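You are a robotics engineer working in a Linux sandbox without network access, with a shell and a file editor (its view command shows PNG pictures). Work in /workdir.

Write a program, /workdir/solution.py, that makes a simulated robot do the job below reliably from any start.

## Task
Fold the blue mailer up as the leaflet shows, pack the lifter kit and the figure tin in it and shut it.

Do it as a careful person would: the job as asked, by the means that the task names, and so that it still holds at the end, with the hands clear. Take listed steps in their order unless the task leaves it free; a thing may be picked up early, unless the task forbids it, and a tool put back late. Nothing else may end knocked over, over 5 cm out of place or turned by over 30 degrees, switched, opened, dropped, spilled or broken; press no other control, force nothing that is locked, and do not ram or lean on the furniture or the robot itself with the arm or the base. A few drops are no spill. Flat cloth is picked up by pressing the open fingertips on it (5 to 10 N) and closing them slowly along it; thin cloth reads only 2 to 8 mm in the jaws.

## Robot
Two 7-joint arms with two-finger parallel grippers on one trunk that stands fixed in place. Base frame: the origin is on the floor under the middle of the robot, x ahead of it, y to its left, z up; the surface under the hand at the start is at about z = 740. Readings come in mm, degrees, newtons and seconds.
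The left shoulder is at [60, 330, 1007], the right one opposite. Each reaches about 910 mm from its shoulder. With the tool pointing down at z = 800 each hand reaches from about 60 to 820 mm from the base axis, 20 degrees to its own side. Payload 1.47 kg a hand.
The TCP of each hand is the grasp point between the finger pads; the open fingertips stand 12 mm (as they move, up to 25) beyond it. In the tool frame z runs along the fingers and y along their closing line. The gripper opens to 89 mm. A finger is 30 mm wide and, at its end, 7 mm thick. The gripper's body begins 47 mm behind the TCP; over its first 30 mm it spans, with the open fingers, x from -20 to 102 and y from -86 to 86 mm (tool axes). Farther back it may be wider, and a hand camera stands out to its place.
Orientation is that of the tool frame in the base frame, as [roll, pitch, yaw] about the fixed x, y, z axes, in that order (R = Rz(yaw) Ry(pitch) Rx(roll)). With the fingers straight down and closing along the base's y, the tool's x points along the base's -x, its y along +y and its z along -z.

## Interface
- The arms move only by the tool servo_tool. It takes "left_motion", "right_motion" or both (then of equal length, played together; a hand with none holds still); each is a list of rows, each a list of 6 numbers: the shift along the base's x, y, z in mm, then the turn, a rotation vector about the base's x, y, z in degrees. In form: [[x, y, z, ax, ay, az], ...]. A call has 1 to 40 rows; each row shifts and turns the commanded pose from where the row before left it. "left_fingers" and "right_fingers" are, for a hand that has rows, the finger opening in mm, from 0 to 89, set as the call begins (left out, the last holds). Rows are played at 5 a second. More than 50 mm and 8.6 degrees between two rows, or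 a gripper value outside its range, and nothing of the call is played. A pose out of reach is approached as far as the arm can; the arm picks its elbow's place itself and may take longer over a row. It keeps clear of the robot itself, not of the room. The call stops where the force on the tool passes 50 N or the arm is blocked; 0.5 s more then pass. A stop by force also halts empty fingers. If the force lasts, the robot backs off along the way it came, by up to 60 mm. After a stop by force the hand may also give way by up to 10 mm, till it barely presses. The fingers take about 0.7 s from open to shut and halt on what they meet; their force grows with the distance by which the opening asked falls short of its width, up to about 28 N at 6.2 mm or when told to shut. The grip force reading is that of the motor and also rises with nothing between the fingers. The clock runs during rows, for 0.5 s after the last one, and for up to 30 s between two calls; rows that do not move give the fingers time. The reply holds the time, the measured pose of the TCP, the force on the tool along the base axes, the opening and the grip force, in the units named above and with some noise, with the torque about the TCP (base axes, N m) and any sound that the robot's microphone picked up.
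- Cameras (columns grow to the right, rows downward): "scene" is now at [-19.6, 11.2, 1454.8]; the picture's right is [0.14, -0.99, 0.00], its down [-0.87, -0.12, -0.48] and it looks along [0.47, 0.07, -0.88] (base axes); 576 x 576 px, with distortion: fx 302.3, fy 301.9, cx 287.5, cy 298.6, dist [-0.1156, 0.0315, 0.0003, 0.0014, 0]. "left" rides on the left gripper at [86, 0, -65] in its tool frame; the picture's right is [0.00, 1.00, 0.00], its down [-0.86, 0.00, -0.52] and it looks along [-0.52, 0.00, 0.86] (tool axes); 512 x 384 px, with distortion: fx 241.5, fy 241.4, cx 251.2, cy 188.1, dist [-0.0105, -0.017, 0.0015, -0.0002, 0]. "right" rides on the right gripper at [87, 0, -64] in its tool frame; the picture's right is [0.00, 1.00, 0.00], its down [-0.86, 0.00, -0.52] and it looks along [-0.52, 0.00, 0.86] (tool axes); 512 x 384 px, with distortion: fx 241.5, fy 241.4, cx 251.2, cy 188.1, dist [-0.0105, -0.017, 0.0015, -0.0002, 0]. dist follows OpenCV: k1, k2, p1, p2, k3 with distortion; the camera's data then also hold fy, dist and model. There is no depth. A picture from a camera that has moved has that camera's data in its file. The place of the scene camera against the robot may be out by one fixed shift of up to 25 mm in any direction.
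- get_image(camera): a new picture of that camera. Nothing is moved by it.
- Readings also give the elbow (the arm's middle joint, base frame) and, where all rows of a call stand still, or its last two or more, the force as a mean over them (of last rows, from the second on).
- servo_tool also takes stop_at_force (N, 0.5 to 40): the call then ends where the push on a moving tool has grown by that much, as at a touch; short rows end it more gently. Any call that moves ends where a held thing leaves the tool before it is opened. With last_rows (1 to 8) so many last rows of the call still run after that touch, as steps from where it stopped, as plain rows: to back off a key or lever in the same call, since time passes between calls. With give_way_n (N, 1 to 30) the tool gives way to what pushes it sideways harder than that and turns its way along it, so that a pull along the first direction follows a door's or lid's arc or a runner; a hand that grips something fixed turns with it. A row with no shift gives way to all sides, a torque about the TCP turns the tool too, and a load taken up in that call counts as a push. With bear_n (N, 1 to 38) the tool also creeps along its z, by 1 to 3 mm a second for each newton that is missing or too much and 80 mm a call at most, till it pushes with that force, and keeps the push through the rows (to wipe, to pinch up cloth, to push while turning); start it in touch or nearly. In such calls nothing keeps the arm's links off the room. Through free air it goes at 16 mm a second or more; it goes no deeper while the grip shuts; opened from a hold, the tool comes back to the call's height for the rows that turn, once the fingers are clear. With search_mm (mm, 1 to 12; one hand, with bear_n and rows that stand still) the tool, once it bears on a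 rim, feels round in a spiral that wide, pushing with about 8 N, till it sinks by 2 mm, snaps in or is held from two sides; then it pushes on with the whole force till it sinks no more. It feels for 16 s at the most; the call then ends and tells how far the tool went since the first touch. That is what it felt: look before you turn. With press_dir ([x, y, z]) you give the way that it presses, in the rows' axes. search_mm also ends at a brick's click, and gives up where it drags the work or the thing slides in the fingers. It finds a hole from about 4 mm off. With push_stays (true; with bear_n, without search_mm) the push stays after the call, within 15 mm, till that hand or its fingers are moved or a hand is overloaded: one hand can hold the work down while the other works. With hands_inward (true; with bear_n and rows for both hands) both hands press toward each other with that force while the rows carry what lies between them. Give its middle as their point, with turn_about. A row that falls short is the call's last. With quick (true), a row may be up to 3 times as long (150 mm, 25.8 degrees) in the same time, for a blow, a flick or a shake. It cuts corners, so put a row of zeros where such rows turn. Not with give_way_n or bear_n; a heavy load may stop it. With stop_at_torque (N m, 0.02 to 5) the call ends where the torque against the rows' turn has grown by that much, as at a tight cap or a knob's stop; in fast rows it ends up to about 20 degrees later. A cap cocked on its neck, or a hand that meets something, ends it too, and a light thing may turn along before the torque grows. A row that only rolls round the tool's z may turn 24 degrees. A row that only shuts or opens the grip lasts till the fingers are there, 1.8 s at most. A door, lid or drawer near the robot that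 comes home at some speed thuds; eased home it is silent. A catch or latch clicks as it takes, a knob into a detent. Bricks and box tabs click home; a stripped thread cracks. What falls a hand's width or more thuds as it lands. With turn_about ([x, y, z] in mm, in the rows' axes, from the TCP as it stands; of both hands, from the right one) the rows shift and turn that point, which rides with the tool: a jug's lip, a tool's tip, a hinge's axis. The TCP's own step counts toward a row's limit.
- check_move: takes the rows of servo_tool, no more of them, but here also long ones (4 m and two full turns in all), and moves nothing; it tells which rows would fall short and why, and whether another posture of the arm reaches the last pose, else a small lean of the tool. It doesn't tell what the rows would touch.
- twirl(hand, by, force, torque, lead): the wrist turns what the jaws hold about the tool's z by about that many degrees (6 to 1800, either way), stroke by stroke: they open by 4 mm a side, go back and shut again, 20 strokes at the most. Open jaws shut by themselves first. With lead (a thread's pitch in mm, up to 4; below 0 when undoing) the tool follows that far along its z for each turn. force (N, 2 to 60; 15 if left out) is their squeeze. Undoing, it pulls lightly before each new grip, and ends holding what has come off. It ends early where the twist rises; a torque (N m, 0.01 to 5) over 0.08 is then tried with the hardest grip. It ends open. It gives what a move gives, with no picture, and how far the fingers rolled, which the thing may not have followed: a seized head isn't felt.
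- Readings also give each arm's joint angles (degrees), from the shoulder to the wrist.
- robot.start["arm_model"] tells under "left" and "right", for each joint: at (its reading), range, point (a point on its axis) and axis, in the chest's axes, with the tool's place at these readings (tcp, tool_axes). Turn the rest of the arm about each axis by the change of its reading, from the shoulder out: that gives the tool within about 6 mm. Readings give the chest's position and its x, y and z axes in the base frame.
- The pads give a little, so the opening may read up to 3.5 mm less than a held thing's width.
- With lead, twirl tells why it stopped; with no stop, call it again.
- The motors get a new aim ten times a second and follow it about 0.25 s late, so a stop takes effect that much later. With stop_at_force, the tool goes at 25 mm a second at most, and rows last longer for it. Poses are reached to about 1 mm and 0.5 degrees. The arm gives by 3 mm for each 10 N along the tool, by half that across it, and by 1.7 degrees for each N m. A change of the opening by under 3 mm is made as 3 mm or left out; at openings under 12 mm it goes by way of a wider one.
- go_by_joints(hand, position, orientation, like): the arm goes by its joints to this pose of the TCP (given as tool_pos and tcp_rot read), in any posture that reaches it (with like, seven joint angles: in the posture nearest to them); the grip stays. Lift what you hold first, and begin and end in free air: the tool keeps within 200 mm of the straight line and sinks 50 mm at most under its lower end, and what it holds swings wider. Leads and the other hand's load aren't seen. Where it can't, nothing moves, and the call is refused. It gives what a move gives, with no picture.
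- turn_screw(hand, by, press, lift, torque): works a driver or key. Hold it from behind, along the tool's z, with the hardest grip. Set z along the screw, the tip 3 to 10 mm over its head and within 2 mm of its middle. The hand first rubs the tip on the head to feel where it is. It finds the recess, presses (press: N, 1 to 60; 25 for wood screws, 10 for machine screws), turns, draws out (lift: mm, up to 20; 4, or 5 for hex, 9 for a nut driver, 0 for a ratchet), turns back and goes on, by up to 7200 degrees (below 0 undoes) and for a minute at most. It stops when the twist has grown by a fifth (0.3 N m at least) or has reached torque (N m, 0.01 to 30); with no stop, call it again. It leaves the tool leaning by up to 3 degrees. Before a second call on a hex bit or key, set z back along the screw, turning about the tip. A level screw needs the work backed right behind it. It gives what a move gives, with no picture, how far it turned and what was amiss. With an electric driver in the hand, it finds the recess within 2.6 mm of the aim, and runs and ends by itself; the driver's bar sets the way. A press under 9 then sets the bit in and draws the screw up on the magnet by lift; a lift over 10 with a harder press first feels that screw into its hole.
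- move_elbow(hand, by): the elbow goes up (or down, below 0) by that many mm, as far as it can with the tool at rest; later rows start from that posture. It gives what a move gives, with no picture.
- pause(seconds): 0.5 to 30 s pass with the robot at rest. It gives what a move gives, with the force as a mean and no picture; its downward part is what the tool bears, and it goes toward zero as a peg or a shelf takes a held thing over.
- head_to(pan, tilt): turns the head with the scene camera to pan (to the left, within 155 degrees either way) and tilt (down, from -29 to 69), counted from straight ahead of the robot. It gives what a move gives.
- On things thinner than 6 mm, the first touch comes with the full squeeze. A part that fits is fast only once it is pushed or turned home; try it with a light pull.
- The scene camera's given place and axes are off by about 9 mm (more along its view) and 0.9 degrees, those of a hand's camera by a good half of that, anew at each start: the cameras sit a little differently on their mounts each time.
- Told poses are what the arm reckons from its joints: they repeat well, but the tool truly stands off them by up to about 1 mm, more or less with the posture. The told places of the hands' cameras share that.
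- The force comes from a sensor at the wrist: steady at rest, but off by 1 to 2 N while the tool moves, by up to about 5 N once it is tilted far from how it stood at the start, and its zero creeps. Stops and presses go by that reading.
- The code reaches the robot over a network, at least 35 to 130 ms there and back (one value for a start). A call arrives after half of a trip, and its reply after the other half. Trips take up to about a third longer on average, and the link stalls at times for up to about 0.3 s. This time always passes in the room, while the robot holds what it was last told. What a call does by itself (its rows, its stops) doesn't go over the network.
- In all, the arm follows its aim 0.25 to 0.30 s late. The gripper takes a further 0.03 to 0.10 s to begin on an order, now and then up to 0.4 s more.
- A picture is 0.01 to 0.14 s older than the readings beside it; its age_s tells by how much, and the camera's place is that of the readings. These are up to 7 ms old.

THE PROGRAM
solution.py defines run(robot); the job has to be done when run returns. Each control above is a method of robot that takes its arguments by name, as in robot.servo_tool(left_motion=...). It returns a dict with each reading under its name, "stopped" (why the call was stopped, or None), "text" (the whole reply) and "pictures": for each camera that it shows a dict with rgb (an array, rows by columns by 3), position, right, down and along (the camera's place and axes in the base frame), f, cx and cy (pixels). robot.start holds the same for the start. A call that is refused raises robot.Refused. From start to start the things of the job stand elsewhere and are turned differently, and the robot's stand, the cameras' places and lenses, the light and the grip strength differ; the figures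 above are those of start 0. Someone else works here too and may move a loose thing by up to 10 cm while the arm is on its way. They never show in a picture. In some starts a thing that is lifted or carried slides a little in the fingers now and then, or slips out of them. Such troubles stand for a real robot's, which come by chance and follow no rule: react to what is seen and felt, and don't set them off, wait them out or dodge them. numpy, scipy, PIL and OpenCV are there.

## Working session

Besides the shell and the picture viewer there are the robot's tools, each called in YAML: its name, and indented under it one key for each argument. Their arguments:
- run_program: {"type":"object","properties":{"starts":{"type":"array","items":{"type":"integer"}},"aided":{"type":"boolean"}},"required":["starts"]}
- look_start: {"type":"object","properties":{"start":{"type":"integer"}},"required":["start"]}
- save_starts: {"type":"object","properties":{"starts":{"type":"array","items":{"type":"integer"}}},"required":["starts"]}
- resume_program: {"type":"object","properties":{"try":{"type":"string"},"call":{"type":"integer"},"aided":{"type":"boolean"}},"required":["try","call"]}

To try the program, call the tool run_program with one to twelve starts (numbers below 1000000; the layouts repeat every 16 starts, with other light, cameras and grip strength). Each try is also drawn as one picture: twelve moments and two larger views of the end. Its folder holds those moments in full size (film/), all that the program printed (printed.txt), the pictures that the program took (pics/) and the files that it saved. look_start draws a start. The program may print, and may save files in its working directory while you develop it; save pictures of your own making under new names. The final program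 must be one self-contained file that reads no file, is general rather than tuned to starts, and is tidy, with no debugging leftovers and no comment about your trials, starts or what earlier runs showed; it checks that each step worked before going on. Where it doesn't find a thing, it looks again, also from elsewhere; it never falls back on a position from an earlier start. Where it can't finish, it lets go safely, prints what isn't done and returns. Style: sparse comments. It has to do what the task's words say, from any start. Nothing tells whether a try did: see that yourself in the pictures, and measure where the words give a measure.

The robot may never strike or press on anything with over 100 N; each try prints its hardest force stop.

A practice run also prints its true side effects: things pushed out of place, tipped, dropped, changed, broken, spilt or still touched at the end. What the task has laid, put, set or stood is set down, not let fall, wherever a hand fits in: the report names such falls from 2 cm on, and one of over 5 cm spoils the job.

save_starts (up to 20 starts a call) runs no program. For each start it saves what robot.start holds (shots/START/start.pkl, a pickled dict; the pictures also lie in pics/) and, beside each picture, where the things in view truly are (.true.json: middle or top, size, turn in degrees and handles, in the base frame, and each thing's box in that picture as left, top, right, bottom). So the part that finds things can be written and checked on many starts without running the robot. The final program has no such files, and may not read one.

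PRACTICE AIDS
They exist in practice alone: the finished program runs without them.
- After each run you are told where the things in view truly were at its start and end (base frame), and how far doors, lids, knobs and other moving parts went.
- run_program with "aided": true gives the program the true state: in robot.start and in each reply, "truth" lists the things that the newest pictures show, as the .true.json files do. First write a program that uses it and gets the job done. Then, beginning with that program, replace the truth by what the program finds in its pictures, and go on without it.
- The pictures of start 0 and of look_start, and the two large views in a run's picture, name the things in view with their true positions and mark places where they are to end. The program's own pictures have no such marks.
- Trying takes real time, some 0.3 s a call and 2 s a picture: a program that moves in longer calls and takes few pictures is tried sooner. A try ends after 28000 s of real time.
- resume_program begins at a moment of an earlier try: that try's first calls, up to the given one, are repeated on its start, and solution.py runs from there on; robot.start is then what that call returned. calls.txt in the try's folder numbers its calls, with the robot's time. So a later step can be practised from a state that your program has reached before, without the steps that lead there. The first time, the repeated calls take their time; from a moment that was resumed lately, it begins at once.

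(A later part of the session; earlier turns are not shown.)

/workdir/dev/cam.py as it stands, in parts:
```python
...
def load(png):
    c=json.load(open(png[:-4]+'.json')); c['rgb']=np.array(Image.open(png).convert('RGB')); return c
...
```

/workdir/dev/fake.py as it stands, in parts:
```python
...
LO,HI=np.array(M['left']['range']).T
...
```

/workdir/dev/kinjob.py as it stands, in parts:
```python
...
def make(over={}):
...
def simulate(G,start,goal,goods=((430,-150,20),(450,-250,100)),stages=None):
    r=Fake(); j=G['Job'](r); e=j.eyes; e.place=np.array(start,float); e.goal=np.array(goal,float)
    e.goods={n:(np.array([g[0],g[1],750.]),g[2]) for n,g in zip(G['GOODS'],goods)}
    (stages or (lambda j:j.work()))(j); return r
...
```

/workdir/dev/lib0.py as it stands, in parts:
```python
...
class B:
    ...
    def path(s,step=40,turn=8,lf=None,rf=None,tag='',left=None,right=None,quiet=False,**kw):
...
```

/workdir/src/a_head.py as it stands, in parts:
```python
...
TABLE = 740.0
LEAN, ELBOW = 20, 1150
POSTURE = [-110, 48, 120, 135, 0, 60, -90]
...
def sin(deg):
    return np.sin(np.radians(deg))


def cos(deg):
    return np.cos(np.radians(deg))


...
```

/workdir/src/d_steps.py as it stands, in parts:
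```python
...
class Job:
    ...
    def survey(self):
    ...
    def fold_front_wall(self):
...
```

```bash
cd /workdir; cat dev/cam.py; ls shots/0 shots/0/pics; python3 -c "
import json,glob
for f in sorted(glob.glob('shots/0/pics/*scene*.json')): print(f); print(open(f).read()[:3000])"
```

```text
import numpy as np, json, cv2
from PIL import Image
def load(png):
    c=json.load(open(png[:-4]+'.json')); c['rgb']=np.array(Image.open(png).convert('RGB')); return c
def project(c,P):
    P=np.asarray(P,float); d=P-np.array(c['position'])
    z=d@np.array(c['along']); x=d@np.array(c['right'])/z; y=d@np.array(c['down'])/z
    k1,k2,p1,p2,k3=c['dist']; r=x*x+y*y; g=1+k1*r+k2*r*r+k3*r**3
    xd=x*g+2*p1*x*y+p2*(r+2*x*x); yd=y*g+p1*(r+2*y*y)+2*p2*x*y
    return np.stack([c['f']*xd+c['cx'],c['fy']*yd+c['cy']],-1)
def ortho(c,o,u,v,ur,vr,res):
    U,V=np.meshgrid(np.arange(ur[1],ur[0],-res),np.arange(vr[1],vr[0],-res),indexing='ij')
    P=np.array(o)+U[...,None]*u+V[...,None]*v
    q=project(c,P).astype(np.float32)
    return cv2.remap(c['rgb'],q[...,0],q[...,1],cv2.INTER_CUBIC)
shots/0:
pics
start.pkl

shots/0/pics:
000_left.json
000_left.png
000_left.true.json
000_right.json
000_right.png
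000_right.true.json
000_scene.json
000_scene.png
000_scene.true.json
shots/0/pics/000_scene.json
{"position": [-19.6, 11.2, 1454.8], "right": [0.1356, -0.9908, 0.0], "down": [-0.8698, -0.1191, -0.4789], "along": [0.4745, 0.065, -0.8779], "f": 302.3, "cx": 287.5, "cy": 298.6, "fy": 301.9, "dist": [-0.1156, 0.0315, 0.0003, 0.0014, 0], "model": "radial", "age_s": 0.03}
shots/0/pics/000_scene.true.json
{"time_s": 0.0, "things": [{"name": "blue mailer", "centre": [329.0, 153.0, 741.0], "size": [176.0, 103.0, 3.0], "yaw": -63.0, "tilt": 0, "foot_top_z": [740.0, 743.0], "box": [216, 282, 289, 334]}, {"name": "lifter kit", "centre": [471.0, -110.0, 759.0], "size": [100.0, 52.0, 19.0], "yaw": -58.0, "tilt": 0, "foot_top_z": [750.0, 769.0], "box": [332, 254, 373, 284]}, {"name": "blue mailer inside", "top": [333.0, 155.0, 743.0], "size": [132.0, 76.0], "yaw": -63.0}, {"name": "figure tin", "centre": [384.0, -159.0, 758.0], "size": [70.0, 44.0, 17.0], "yaw": -65.0, "tilt": 0, "foot_top_z": [750.0, 767.0], "box": [355, 286, 386, 310]}, {"name": "blue mailer lid", "centre": [476.0, 228.0, 741.0], "moves": "turns", "axis": [0.45, -0.89, 0.0], "pivot": [432.0, 205.0, 741.0], "now": -0.0, "shut_open": [90.0, 0.0], "box": [207, 240, 266, 281]}, {"name": "blue mailer tuck flap", "centre": [546.0, 263.0, 741.0], "handles": [[564.0, 272.0, 741.0]], "moves": "turns", "axis": [0.45, -0.89, 0.0], "pivot": [521.0, 250.0, 741.0], "now": -0.0, "shut_open": [90.0, 0.0], "box": [206, 228, 255, 253]}, {"name": "blue mailer back wall", "centre": [404.0, 191.0, 741.0], "moves": "turns", "axis": [0.45, -0.89, 0.0], "pivot": [375.0, 177.0, 741.0], "now": -0.0, "shut_open": [90.0, 0.0], "box": [212, 264, 276, 300]}, {"name": "blue mailer left lid wing", "centre": [431.0, 317.0, 741.0], "handles": [[429.0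, 342.0, 741.0]], "moves": "turns", "axis": [0.89, 0.45, 0.0], "pivot": [440.0, 296.0, 741.0], "now": 0.0, "shut_open": [90.0, 0.0], "box": [191, 256, 214, 281]}, {"name": "blue mailer right lid wing", "centre": [521.0, 138.0, 741.0], "handles": [[540.0, 122.0, 741.0]], "moves": "turns", "axis": [-0.89, -0.45, 0.0], "pivot": [509.0, 158.0, 741.0], "now": 0.0, "shut_open": [90.0, 0.0], "box": [257, 241, 279, 264]}, {"name": "blue mailer left back ear", "centre": [354.0, 286.0, 741.0], "handles": [[343.0, 300.0, 741.0]], "moves": "turns", "axis": [0.89, 0.45, 0.0], "pivot": [366.0, 267.0, 741.0], "now": 0.0, "shut_open": [90.0, 0.0], "box": [197, 282, 217, 304]}, {"name": "blue mailer right back ear", "centre": [451.0, 94.0, 741.0], "handles": [[455.0, 77.0, 741.0]], "moves": "turns", "axis": [-0.89, -0.45, 0.0], "pivot": [442.0, 115.0, 741.0], "now": 0.0, "shut_open": [90.0, 0.0], "box": [270, 263, 291, 281]}, {"name": "swap goods board", "centre": [428.0, -134.0, 745.0], "size": [150.0, 220.0, 10.0], "yaw": -61.0, "tilt": 0, "foot_top_z": [740.0, 750.0], "box": [319, 247, 405, 330]}, {"name": "blue mailer left outer wall", "centre": [275.0, 261.0, 741.0], "moves": "turns", "axis": [0.89, 0.45, 0.0], "pivot": [290.0, 232.0, 741.0], "now": -0.0, "shut_open": [90.0, 0.0], "box": [193, 300, 225, 342]}, {"name": "blue mailer right outer wall", "centre": [383.0, 46.0, 741.0], "moves": "turns", "axis": [-0.89, -0.45, 0.0], "pivot": [369.0, 75.0, 741.0], "now": -0.0, "shut_open": [90.0, 0.0], "box": [277, 274, 312, 313]}, {"name": "blue mailer left wall top", "centre": [260.0, 292.0
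```

```bash
cd /workdir; sed -i 's/^LEAN, ELBOW = 20, 1150/LEAN, ELBOW = 20, 1100/' src/a_head.py; cat > dev/k2.py <<'E'
import sys; sys.path.insert(0,'/workdir/dev')
from kinjob import *
from multiprocessing import Pool
G=make()
def code(p):
    r=simulate(G,p,p,goods=((p[0]+40,p[1]-380,20),(p[0]+60,p[1]-430,100)))
    L=[l for l in r.log if 'survey' not in l[0]]
    s=''
    S=[l for l in L if l[2]>3]
    if S: s+='S'+S[0][1][0]+S[0][0].split(':')[0][-4:]+' '
    g=min(l[5] for l in L)
    if g<165: s+=f'g{g:.0f} '
    sw=min(l[4] for l in L)
    if sw<0: s+=f'w{sw:.0f} '
    if max(l[6] for l in L)>32: s+='J '
    js=set()
    for l in L:
        for i in range(7):
            if min(l[3][i]-LO[i],HI[i]-l[3][i])<1: js.add(l[1][0]+str(i+1))
    return s+''.join(sorted(js))
if __name__=='__main__':
    ys=[310,260,210,160,110,60]
    with Pool(2) as P:
        for yaw in (-20,-8,4,16):
            print('yaw',yaw,'   y=',ys)
            for x in (480,440,400,360,320,280):
                print(x,' | '.join(f'{c:30s}' for c in P.map(code,[(x,y,yaw) for y in ys])))
E
time python3 dev/k2.py
```

```text
yaw -20    y= [310, 260, 210, 160, 110, 60]
480 Srwall g68 w-180 J l2l7r4r6r7  | Slrest g106 w-169 J l2l4l7     | Slwall l2l7                    | Slwall g136 w-179 J l4l7       | Slwall g146 w-180 J l4l7       | Slwall w-180 J l4l7           
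440 Srwall w-15 J l2l7r6r7         | Srwall w-116 J l2l7r6r7        | Slside l2l7                    | Slwall w-180 J l4l7            | Slwall g145 w-178 J l4l7       | Slwall w-178 J l4             
400 Srwall w-115 J l2l7r6r7        | Srwall w-116 J l2l7r6r7        | Slside w-31 J l2l7r3           | l7                             |                                | Slwall g139 w-180 J l4l7r4    
360 Srwall g150 w-116 J l2l7r6r7   | Srwall g146 w-110 J l2l7r6r7   | Slside g122 w-49 J l2l7r3      | l7                             | Srflap w-33 J r2r4r5           | Srrest g120 w-35 J r3r4r5r6r7 
320 Srwall g115 w-180 J l2l7r3r4r5r6r7 | Srwall g119 w-148 J l2l7r2r3r4r6r7 | Slflap w-42 J l2l7r3           | r4                             | Srrest w-28 J r2r3r4r5r6r7     | Srrest g159 w-71 J r1r2r3r4r5r6r7
280 Slflap g123 l2l7               | Slflap g132 w-17 l2l7r3        | Slflap g158 w-12 l2l7r3        | Srrest w-36 J l2l7r2r3r4r5r7   | Srrest w-18 J r2r3r4r5r6r7     | Srrest g159 w-134 J r2r3r4r6r7
yaw -8    y= [310, 260, 210, 160, 110, 60]
480 Srwall w-179 J l2l7r4          | Srwall w-179 J l2l4l7r4        | Slwall g143 w-179 J l4l7       | Slwall g150 w-180 J l4l7       | Slwall w-179 J l4              | Slwall w-180 J l4             
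440 Srwall g118 w-143 l2l7r4       | l2l7                           |                                | w-117                          | Slwall w-22 l7                 | Slwall w-153 J l4             
400 Slflap w-158 J l2l7            | l2l7                           |                                |                                | w-29                           | Slwall w-125 J l4             
360 Slflap J l2l7                  | Slside l2l7                    |                                |                                | w-35 J                         | w-24 J r4                     
320 Slflap g145 w-33 J l2l7r3r6r7  | Slflap l2l7                    | l7                             | w-17 J                         | g147 w-30 r4r5                 | Srflap g157 w-29 J r2r3r4r7   
280 Srwall g81 w-115 J l2l7r6r7    | Slflap g120 w-45 J l2l4l7r3r5  | w-15 l2l4l7                    | Srt_in g153 w-37 J l4l7r2r4    | Srside g120 w-21 J l4r3r4r5r6r7 | Srwall g147 w-46 J l4r2r3r4r5r6r7
yaw 4    y= [310, 260, 210, 160, 110, 60]
480 Srwall w-180 J l7r4            | Srwall g127 w-176 J l4l7r3r4r7 | Srwall g154 w-157 l7r4r7       | Srwall g136 w-175 J l4r2r3r4r7 | Slwall w-159                   | Slwall g118 w-180 J l4l7      
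440 Srwall w-177 l7                | Srwall w-159 J l2r4            | Srwall g136 w-133 r4           |                                | Slwall w-126 J l4              | Slwall w-161 J l4             
400 Srwall w-180 J l7r4            | Srwall g143 w-131 r4           |                                | w-23                           | w-23 J                         | w-29 J                        
360 Srwall g155 w-133 l2l7r4       |                                | w-18                           | g150 w-29                      | g165 w-28 J                    | w-30 J                        
320 Slflap l2l7                    | w-17 l2l4l7                    | g148 w-26 l4l7                 | w-28 l4                        | w-31 J l2l4                    | w-35 J l2l4                   
280 Slflap g130 l2l4l7             | Slflap g141 w-25 l1l2l4l7      | Slinch w-16 J l1l2l4l7         | Slinch w-38 J l1l2l3l4l7       | Slinch w-23 J l1l2l3l4l6l7r4   | Slinch w-22 J l1l2l3l4r2r4    
yaw 16    y= [310, 260, 210, 160, 110, 60]
480 Sredge w-180 J l4l7r3r4r7      | Srwall w-180 J l4r4r7          | Srwall w-175 J l4r4r7          | Srwall g159 w-180 J r4r7       | Srwall w-179 J l4r4            | Srwall w-148 J l2l4           
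440 Srwall w-179 J r4r7            | Srwall w-178 J r4              | Srwall g155 w-177 J r4r7       | Srwall g160 w-118 J            | Srwall w-31                    | w-33 J                        
400 Srwall w-167 J r4              | Srwall g158 w-176 J r4r7       | Srwall g152 w-179 J r4r7       | w-25 l4                        | w-21 l4                        | Slflap w-19 J l1l2l4          
360 Srwall w-148 r4                | Srwall g145 w-139 J r4         | w-21 l1l4                      | Slinch w-15 J l1l2l4l7         | Slinch w-27 J l1l2l4           | Slinch w-33 J l1l2l3l4        
320 Srwall g153 w-152 J l1l2l4l7r4 | Srwall g127 w-176 J l1l2l4l7r4r7 | Slinch w-13 J l1l2l4l7         | Slinch w-20 J l1l2l3l4l6l7     | Slinch w-44 J l1l2l3l4l6l7     | Slinch w-21 J l1l2l3l4l6l7    
280 Srwall g139 w-132 l1l2l4l7r4   | Slinch w-12 J l1l2l4l7         | Slinch w-30 J l1l2l4l7         | Slinch w-28 J l1l2l4l7         | Slinch w-48 J l1l2l3l4l5l6l7   | Slinch g124 w-35 J l1l2l3l4l5l6
real	1m21.346s
user	2m31.158s
sys	0m0.079s
```

```bash
cd /workdir; python3 - <<'E'
import json,glob,numpy as np
np.set_printoptions(precision=0,suppress=True,linewidth=200)
for s in range(16):
    T={}
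    for f in glob.glob(f'shots/{s}/pics/*.true.json'):
        for t in json.load(open(f))['things']: T[t['name']]=t
    m=T['blue mailer']; a=np.radians(m['yaw']+90); R=np.array([[np.cos(a),-np.sin(a)],[np.sin(a),np.cos(a)]])
    out=f"{s:2d} m{np.array(m['centre'][:2])} {m['yaw']+90:4.0f} |"
    for k,t in T.items():
        if 'mailer' in k: continue
        out+=f" {k[-7:]} {np.array(t['centre'][:2])} rel{R.T@(np.array(t['centre'][:2])-m['centre'][:2])} {t.get('yaw',0)-m['yaw']:.0f} |"
    print(out)
E
```

```text
 0 m[329. 153.]   27 | ter kit [ 471. -110.] rel[   7. -299.] 5 | ure tin [ 384. -159.] rel[ -93. -303.] -2 | s board [ 428. -134.] rel[ -42. -301.] 2 |
 1 m[334. 108.]  -28 | ter kit [ 430. -341.] rel[ 296. -351.] 11 | ure tin [ 336. -307.] rel[ 197. -365.] 4 | s board [ 383. -324.] rel[ 246. -358.] 8 |
 2 m[335. 181.]  -16 | ter kit [ 397. -107.] rel[ 139. -260.] 104 | ure tin [ 389. -207.] rel[ 159. -358.] 97 |
 3 m[330.  93.]    7 | ter kit [ 479. -245.] rel[ 107. -354.] 74 | ure tin [ 459. -343.] rel[  75. -448.] 67 | s board [ 469. -294.] rel[  91. -401.] 71 |
 4 m[303.  73.]    3 | ter kit [ 379. -351.] rel[  54. -427.] 256 | ure tin [ 402. -254.] rel[  82. -332.] 249 | s board [ 391. -302.] rel[  68. -379.] 253 |
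 5 m[508. 207.]  -19 | ter kit [ 552. -245.] rel[ 189. -413.] -24 | ure tin [ 482. -173.] rel[  99. -368.] -31 | s board [ 517. -209.] rel[ 144. -390.] -27 |
 6 m[370. 131.]   12 | ter kit [ 507. -256.] rel[  54. -407.] -40 | ure tin [ 421. -204.] rel[ -20. -338.] -47 | s board [ 464. -230.] rel[  17. -373.] -43 |  bottle [ 631. -544.] rel[ 115. -715.] -12 |  bottle [ 575. -544.] rel[  60. -703.] -12 |
 7 m[316. 176.]   -5 | ter kit [ 426. -217.] rel[ 144. -382.] 201 | ure tin [ 524. -196.] rel[ 240. -352.] 194 | s board [ 475. -206.] rel[ 192. -367.] 198 |
 8 m[369.  71.]  -26 | ter kit [ 434. -287.] rel[ 215. -293.] 194 | ure tin [ 530. -313.] rel[ 313. -275.] 187 | s board [ 482. -300.] rel[ 264. -284.] 191 |
 9 m[391.  98.]   -6 | ter kit [ 457. -238.] rel[ 101. -327.] 209 | ure tin [ 551. -204.] rel[ 191. -284.] 202 | s board [ 504. -221.] rel[ 146. -305.] 206 |
10 m[357. 179.]  -34 | ter kit [ 467. -132.] rel[ 265. -196.] 135 | ure tin [ 481. -231.] rel[ 332. -271.] 128 | s board [ 474. -182.] rel[ 299. -234.] 132 |
11 m[442. 231.]    3 | ter kit [ 441. -127.] rel[ -20. -357.] 128 | ure tin [ 502. -205.] rel[  37. -439.] 121 | s board [ 472. -166.] rel[   9. -398.] 125 |
12 m[353. 183.]    7 | ter kit [455. -86.] rel[  68. -279.] 115 | ure tin [ 503. -174.] rel[ 105. -373.] 108 | s board [ 479. -130.] rel[  87. -326.] 112 |
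13 m[523. 218.]   16 | ter kit [ 513. -136.] rel[-107. -338.] 91 | ure tin [ 537. -234.] rel[-111. -438.] 84 | s board [ 525. -185.] rel[-109. -388.] 88 |
14 m[342. 149.]    3 | ter kit [ 373. -216.] rel[  12. -366.] 167 | ure tin [ 471. -239.] rel[ 109. -394.] 160 | s board [ 422. -227.] rel[  60. -380.] 164 |
15 m[332. 109.]  -22 | ter kit [ 394. -345.] rel[ 228. -398.] -5 | ure tin [ 308. -295.] rel[ 129. -384.] -12 |
```

```bash
cd /workdir; python3 - <<'E'
from PIL import Image
im=Image.new('RGB',(4*450,4*400))
for s in range(16):
    a=Image.open(f'shots/{s}/pics/000_scene.png').convert('RGB').crop((63,60,513,460)); im.paste(a,((s%4)*450,(s//4)*400))
im.save('/tmp/all.png')
E
```

```text
(no output)
```

View /tmp/all.png

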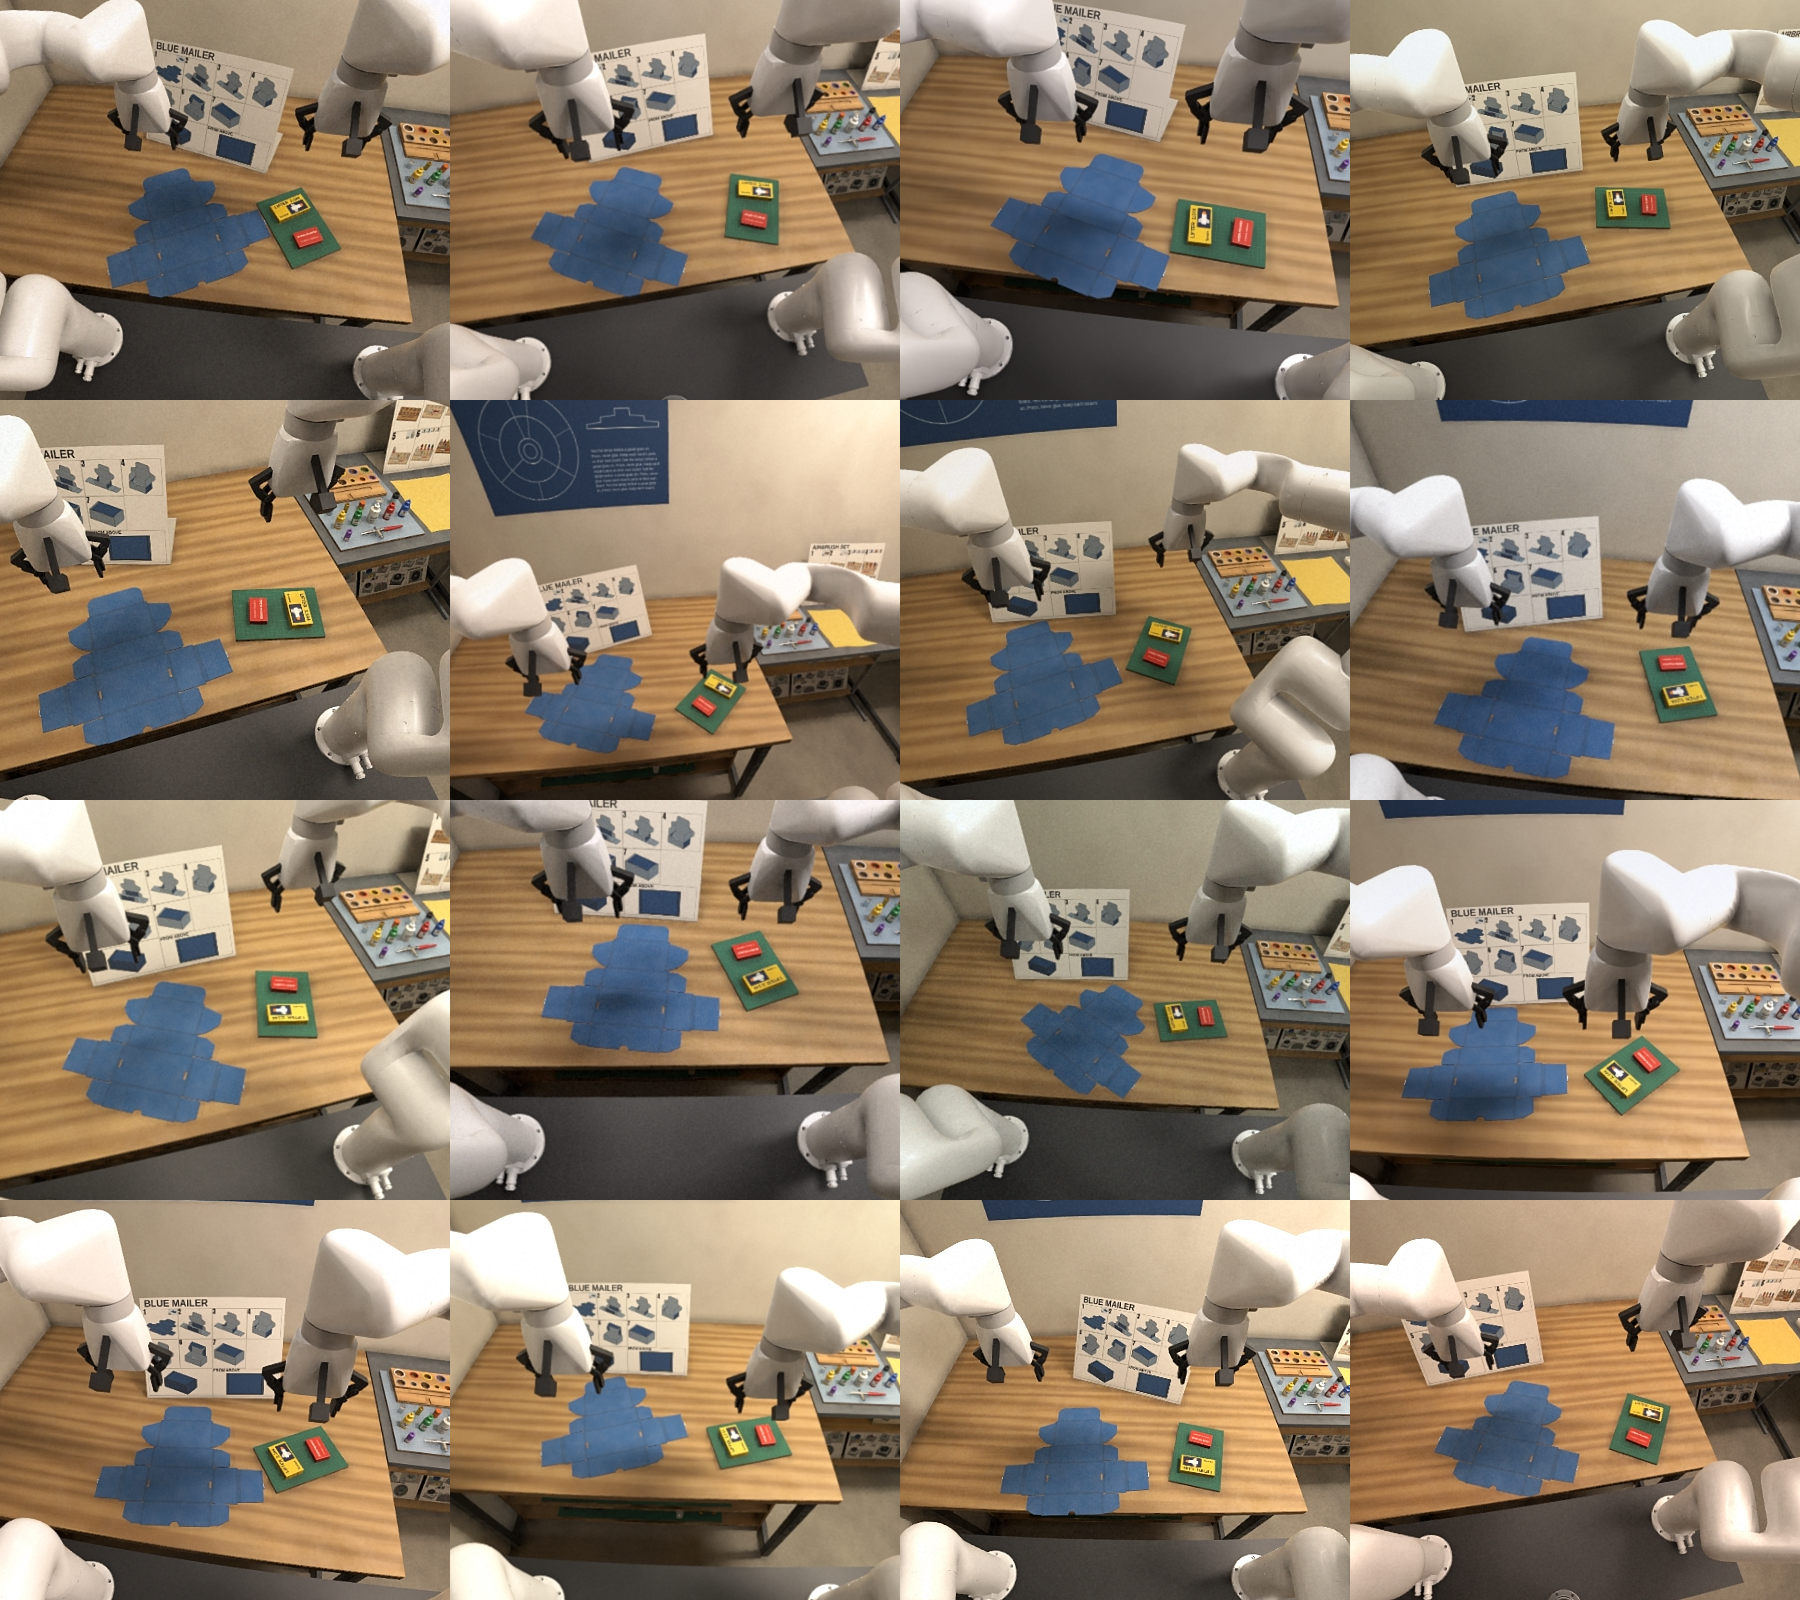

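```bash
cd /workdir; cat > dev/k3.py <<'E'
import sys; sys.path.insert(0,'/workdir/dev')
from kinjob import *
G=make()
for p in eval(sys.argv[1]):
    r=simulate(G,p,p,goods=((p[0]+40,p[1]-380,20),(p[0]+60,p[1]-430,100))); print(p); seen=set(); n=0
    for w,h,err,q,sw,gap,jump,el in r.log:
        t=[]
        if err>3: t.append(f'SHORT{err:.0f}')
        if sw<-40 and 'survey' not in w: t.append('swivel')
        if gap<150: t.append('gap')
        if jump>32: t.append('jump')
        t+= [f'j{i+1}' for i in range(7) if min(q[i]-LO[i],HI[i]-q[i])<1]
        k=(w,h,tuple(x[:5] for x in t))
        if t and k not in seen and n<int(sys.argv[2]): seen.add(k); n+=1; print('   ',h[0],w,*t,q,round(sw),round(gap))
E
python3 dev/k3.py "[(440,110,-8),(440,210,4),(400,260,4),(360,260,-8),(320,110,-8),(360,160,16),(360,210,-20),(360,110,-20)]" 6; python3 -c "
import sys; sys.path.insert(0,'dev')
from fake import *; print(LO,HI)"; grep -n "" src/d_steps.py | sed -n '1p'
```

```text
(440, 110, -8)
    l fold_back_wall:234<work:487 SHORT19 [  11.   59.   46.   32.  -39.   97. -154.] 41 398
    l fold_back_wall:242<work:487 j7 [ -99.  -23.  118.  101.   22.   69. -175.] -22 344
    l rest:80<fold_back_wall:243 j7 [-116.  -22.  132.   93.   17.   72. -175.] -18 377
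(440, 210, 4)
    r fold_front_wall:200<work:486 swivel [ 28.  92.  63.  19. -14. 103. -38.] -116 487
    r fold_front_wall:200<work:486 SHORT11 swivel [ 28.  92.  58.  19.  -8. 104. -38.] -122 493
    r fold_front_wall:203<work:486 swivel [ 34.  94.  54.   8.  -6. 107. -40.] -126 481
    r fold_front_wall:203<work:486 SHORT7 swivel j4 [ 40.  96.  52.  -3.  -8. 109. -42.] -128 469
    r let_go:109<fold_front_wall:204 swivel j4 [ 55.  89.  49.  -3. -38.  94. -43.] -131 331
    r rest:80<let_go:111 swivel [ 53.  84.  49.  -0. -38.  96. -42.] -131 324
(400, 260, 4)
    r fold_front_wall:200<work:486 swivel [ 32.  93.  66.  21. -16.  98. -34.] -112 478
    r fold_front_wall:200<work:486 SHORT9 swivel [ 34.  93.  61.  17. -10. 100. -35.] -118 479
    r fold_front_wall:203<work:486 swivel [ 40.  94.  57.   7.  -8. 103. -36.] -123 474
    r fold_front_wall:203<work:486 SHORT7 swivel j4 [ 46.  96.  55.  -3. -10. 105. -38.] -125 449
    r let_go:109<fold_front_wall:204 swivel j4 [ 62.  89.  50.  -3. -41.  91. -36.] -130 328
    r rest:80<let_go:111 swivel [ 60.  85.  50.  -2. -41.  93. -36.] -130 321
(360, 260, -8)
    l fold_flap:256<fold_ears:273 j7 [-129.  110.   95.  130.  -55.  108. -175.] 110 309
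    l fold_flap:257<fold_ears:273 j2 [-136.  117.   83.  141.  -66.  105. -171.] 116 309
    l fold_flap:258<fold_ears:273 j2 [-135.  117.   84.  140.  -66.  105. -171.] 116 309
    l fold_flap:260<fold_ears:273 j2 [-122.  118.   82.  141.  -70.   95. -161.] 116 309
    l roll_side:312<work:491 j7 [-118.  109.   97.  126.  -71.  106. -174.] 110 401
    l roll_side:313<work:491 j2 j7 [-118.  117.   96.  122.  -72.  110. -175.] 117 404
(320, 110, -8)
    r lift_front_edge:167<fold_front_wall:184 gap [-81. -11. 144. 128.   5.  43. -22.] -6 150
    r fold_flap:256<fold_ears:273 j5 [ -94.   50.  125.  147. -175.  -28.  116.] 47 503
    r pinch:100<fold_ears:264 j5 [ -89.   45.  124.  148. -175.  -22.  125.] 43 549
    r pinch:101<fold_ears:264 j5 [ -24.   31.   75.  140. -175.    5.  131.] 30 421
    r pinch:102<fold_ears:264 j5 [ -15.   34.   66.  137. -175.    8.  130.] 30 404
    r fold_ears:265<work:489 j5 [ -15.   34.   66.  137. -175.    8.  130.] 30 404
(360, 160, 16)
    l rest:80<survey:132 j2 [-140.  117.  114.  155.  -34.   90.  -46.] 120 616
    l rest:81<survey:132 j2 [-140.  117.  114.  155.  -34.   90.  -46.] 120 616
    l pinch:100<fold_ears:264 j4 [-160.   87.  106.  181.  -34.   60.  -67.] 81 552
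    l pinch:100<fold_ears:264 jump j2 j4 [-157.  118.   75.  181.  -73.   85.  -45.] 121 532
    l pinch:100<fold_ears:264 SHORT4 j2 j4 [-161.  118.   59.  181.  -88.   87.  -48.] 129 529
    l pinch:101<fold_ears:264 j4 [-157.  114.   49.  181.  -99.   82.  -47.] 131 516
(360, 210, -20)
    r fold_front_wall:179<work:486 j3 [-111.   18.  175.  150.    6.   17.  -12.] 2 373
    r lift_front_edge:148<fold_front_wall:184 j3 [-107.  -30.  175.  100.    2.   50.   -2.] -3 231
    r lift_front_edge:150<fold_front_wall:184 j3 [-106.  -37.  174.  101.    1.   41.   -1.] -3 239
    r lift_front_edge:151<fold_front_wall:184 j3 [-106.  -37.  174.  101.    1.   41.   -1.] -3 239
    r lift_front_edge:153<fold_front_wall:184 j3 [-106.  -37.  174.  101.    1.   41.   -1.] -3 241
    r lift_front_edge:164<fold_front_wall:184 j3 [-107.  -37.  174.  101.    1.   41.   -2.] -4 246
(360, 110, -20)
    r rest:80<let_go:111 jump [-49.   7. 108. 146. -19.  17.   4.] 7 363
    r rest:80<fold_back_wall:243 j4 [-109.   84.  113.  181.  -69.   39.  -86.] 75 553
    r fold_flap:256<fold_ears:273 j4 [-108.   84.  114.  180.  -68.   39.  -79.] 75 500
    r fold_flap:260<fold_ears:273 j4 [-108.   87.  112.  181.  -71.   41.  -85.] 78 500
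    r fold_flap:256<fold_ears:273 SHORT4 j4 [-101.   90.   99.  181.  -90.   46.  -77.] 86 484
    r fold_flap:256<fold_ears:273 jump [-101.   55.  104.  179. -104.   12.  -57.] 53 477
[-175. -116. -175.   -3. -175.  -95. -175.] [175. 118. 175. 181. 175. 178. 175.]
1:def park_pose(side):
```

```bash
cd /workdir; cat > dev/k4.py <<'E'
import sys; sys.path.insert(0,'/workdir/dev')
from kinjob import *
G=make(eval(sys.argv[1]) if len(sys.argv)>1 else {})
L=[(329,153,27),(334,108,-28),(335,181,-16),(330,93,7),(303,73,3),(508,207,-19),(370,131,12),(316,176,-5),(369,71,-26),(391,98,-6),(357,179,-34),(442,231,3),(353,183,7),(523,218,16),(342,149,3),(332,109,-22)]
class Stop(Exception): pass
def stages(j):
    def stop(*a): raise Stop
    j.slide_to=stop
    try: j.survey(); j.fold_front_wall()
    except Stop: pass
for i,p in enumerate(L):
    r=simulate(G,p,p,stages=stages); print(i,p); seen=set(); n=0
    for w,h,err,q,sw,gap,jump,el in r.log:
        t=[]
        if err>3: t.append(f'SHORT{err:.0f}')
        if sw<-40 and 'survey' not in w: t.append('swivel')
        if gap<160: t.append('gap')
        if jump>32: t.append('jump')
        t+= [f'j{i+1}' for i in range(7) if min(q[i]-LO[i],HI[i]-q[i])<1]
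        k=(w.split(':')[0],h,tuple(x[:5] for x in t))
        if t and k not in seen and n<6: seen.add(k); n+=1; print('   ',h[0],w,*t,q,round(sw),round(gap),'mingap',round(min(l[5] for l in r.log)))
E
python3 dev/k4.py
```

```text
0 (329, 153, 27)
    l rest:80<survey:132 j2 [-141.  118.  126.  159.  -31.   93.  -44.] 123 660 mingap 226
    l rest:80<fold_front_wall:190 j1 [-175.   90.  127.  166.  -10.   80.  -47.] 86 393 mingap 226
1 (334, 108, -28)
    r rest:80<survey:132 j4 [-107.   96.  137.  181.  -53.   44.    9.] 75 552 mingap 222
2 (335, 181, -16)
3 (330, 93, 7)
4 (303, 73, 3)
5 (508, 207, -19)
    l rest:80<fold_front_wall:190 SHORT10 [-25.  72.  45.  27. -12. 119. -22.] 43 315 mingap 186
6 (370, 131, 12)
7 (316, 176, -5)
8 (369, 71, -26)
    r rest:80<survey:132 j4 [-107.  103.  121.  181.  -69.   48.   13.] 91 566 mingap 228
9 (391, 98, -6)
10 (357, 179, -34)
    r rest:80<survey:132 jump j3 [-123.   39.  175.  164.  -87.   -1.   83.] 4 427 mingap 202
    r rest:81<survey:132 j3 [-123.   39.  175.  164.  -87.   -1.   83.] 4 427 mingap 202
11 (442, 231, 3)
12 (353, 183, 7)
    r lift_front_edge:167<fold_front_wall:184 gap [  9.  38.  62. 109. -44.  58.  -5.] 34 159 mingap 153
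13 (523, 218, 16)
14 (342, 149, 3)
    r lift_front_edge:167<fold_front_wall:184 gap [  6.  28.  61. 117. -35.  52.  -6.] 25 158 mingap 157
15 (332, 109, -22)
    r rest:80<survey:132 j4 [-103.   90.  127.  181.  -67.   36.   17.] 75 535 mingap 225
```

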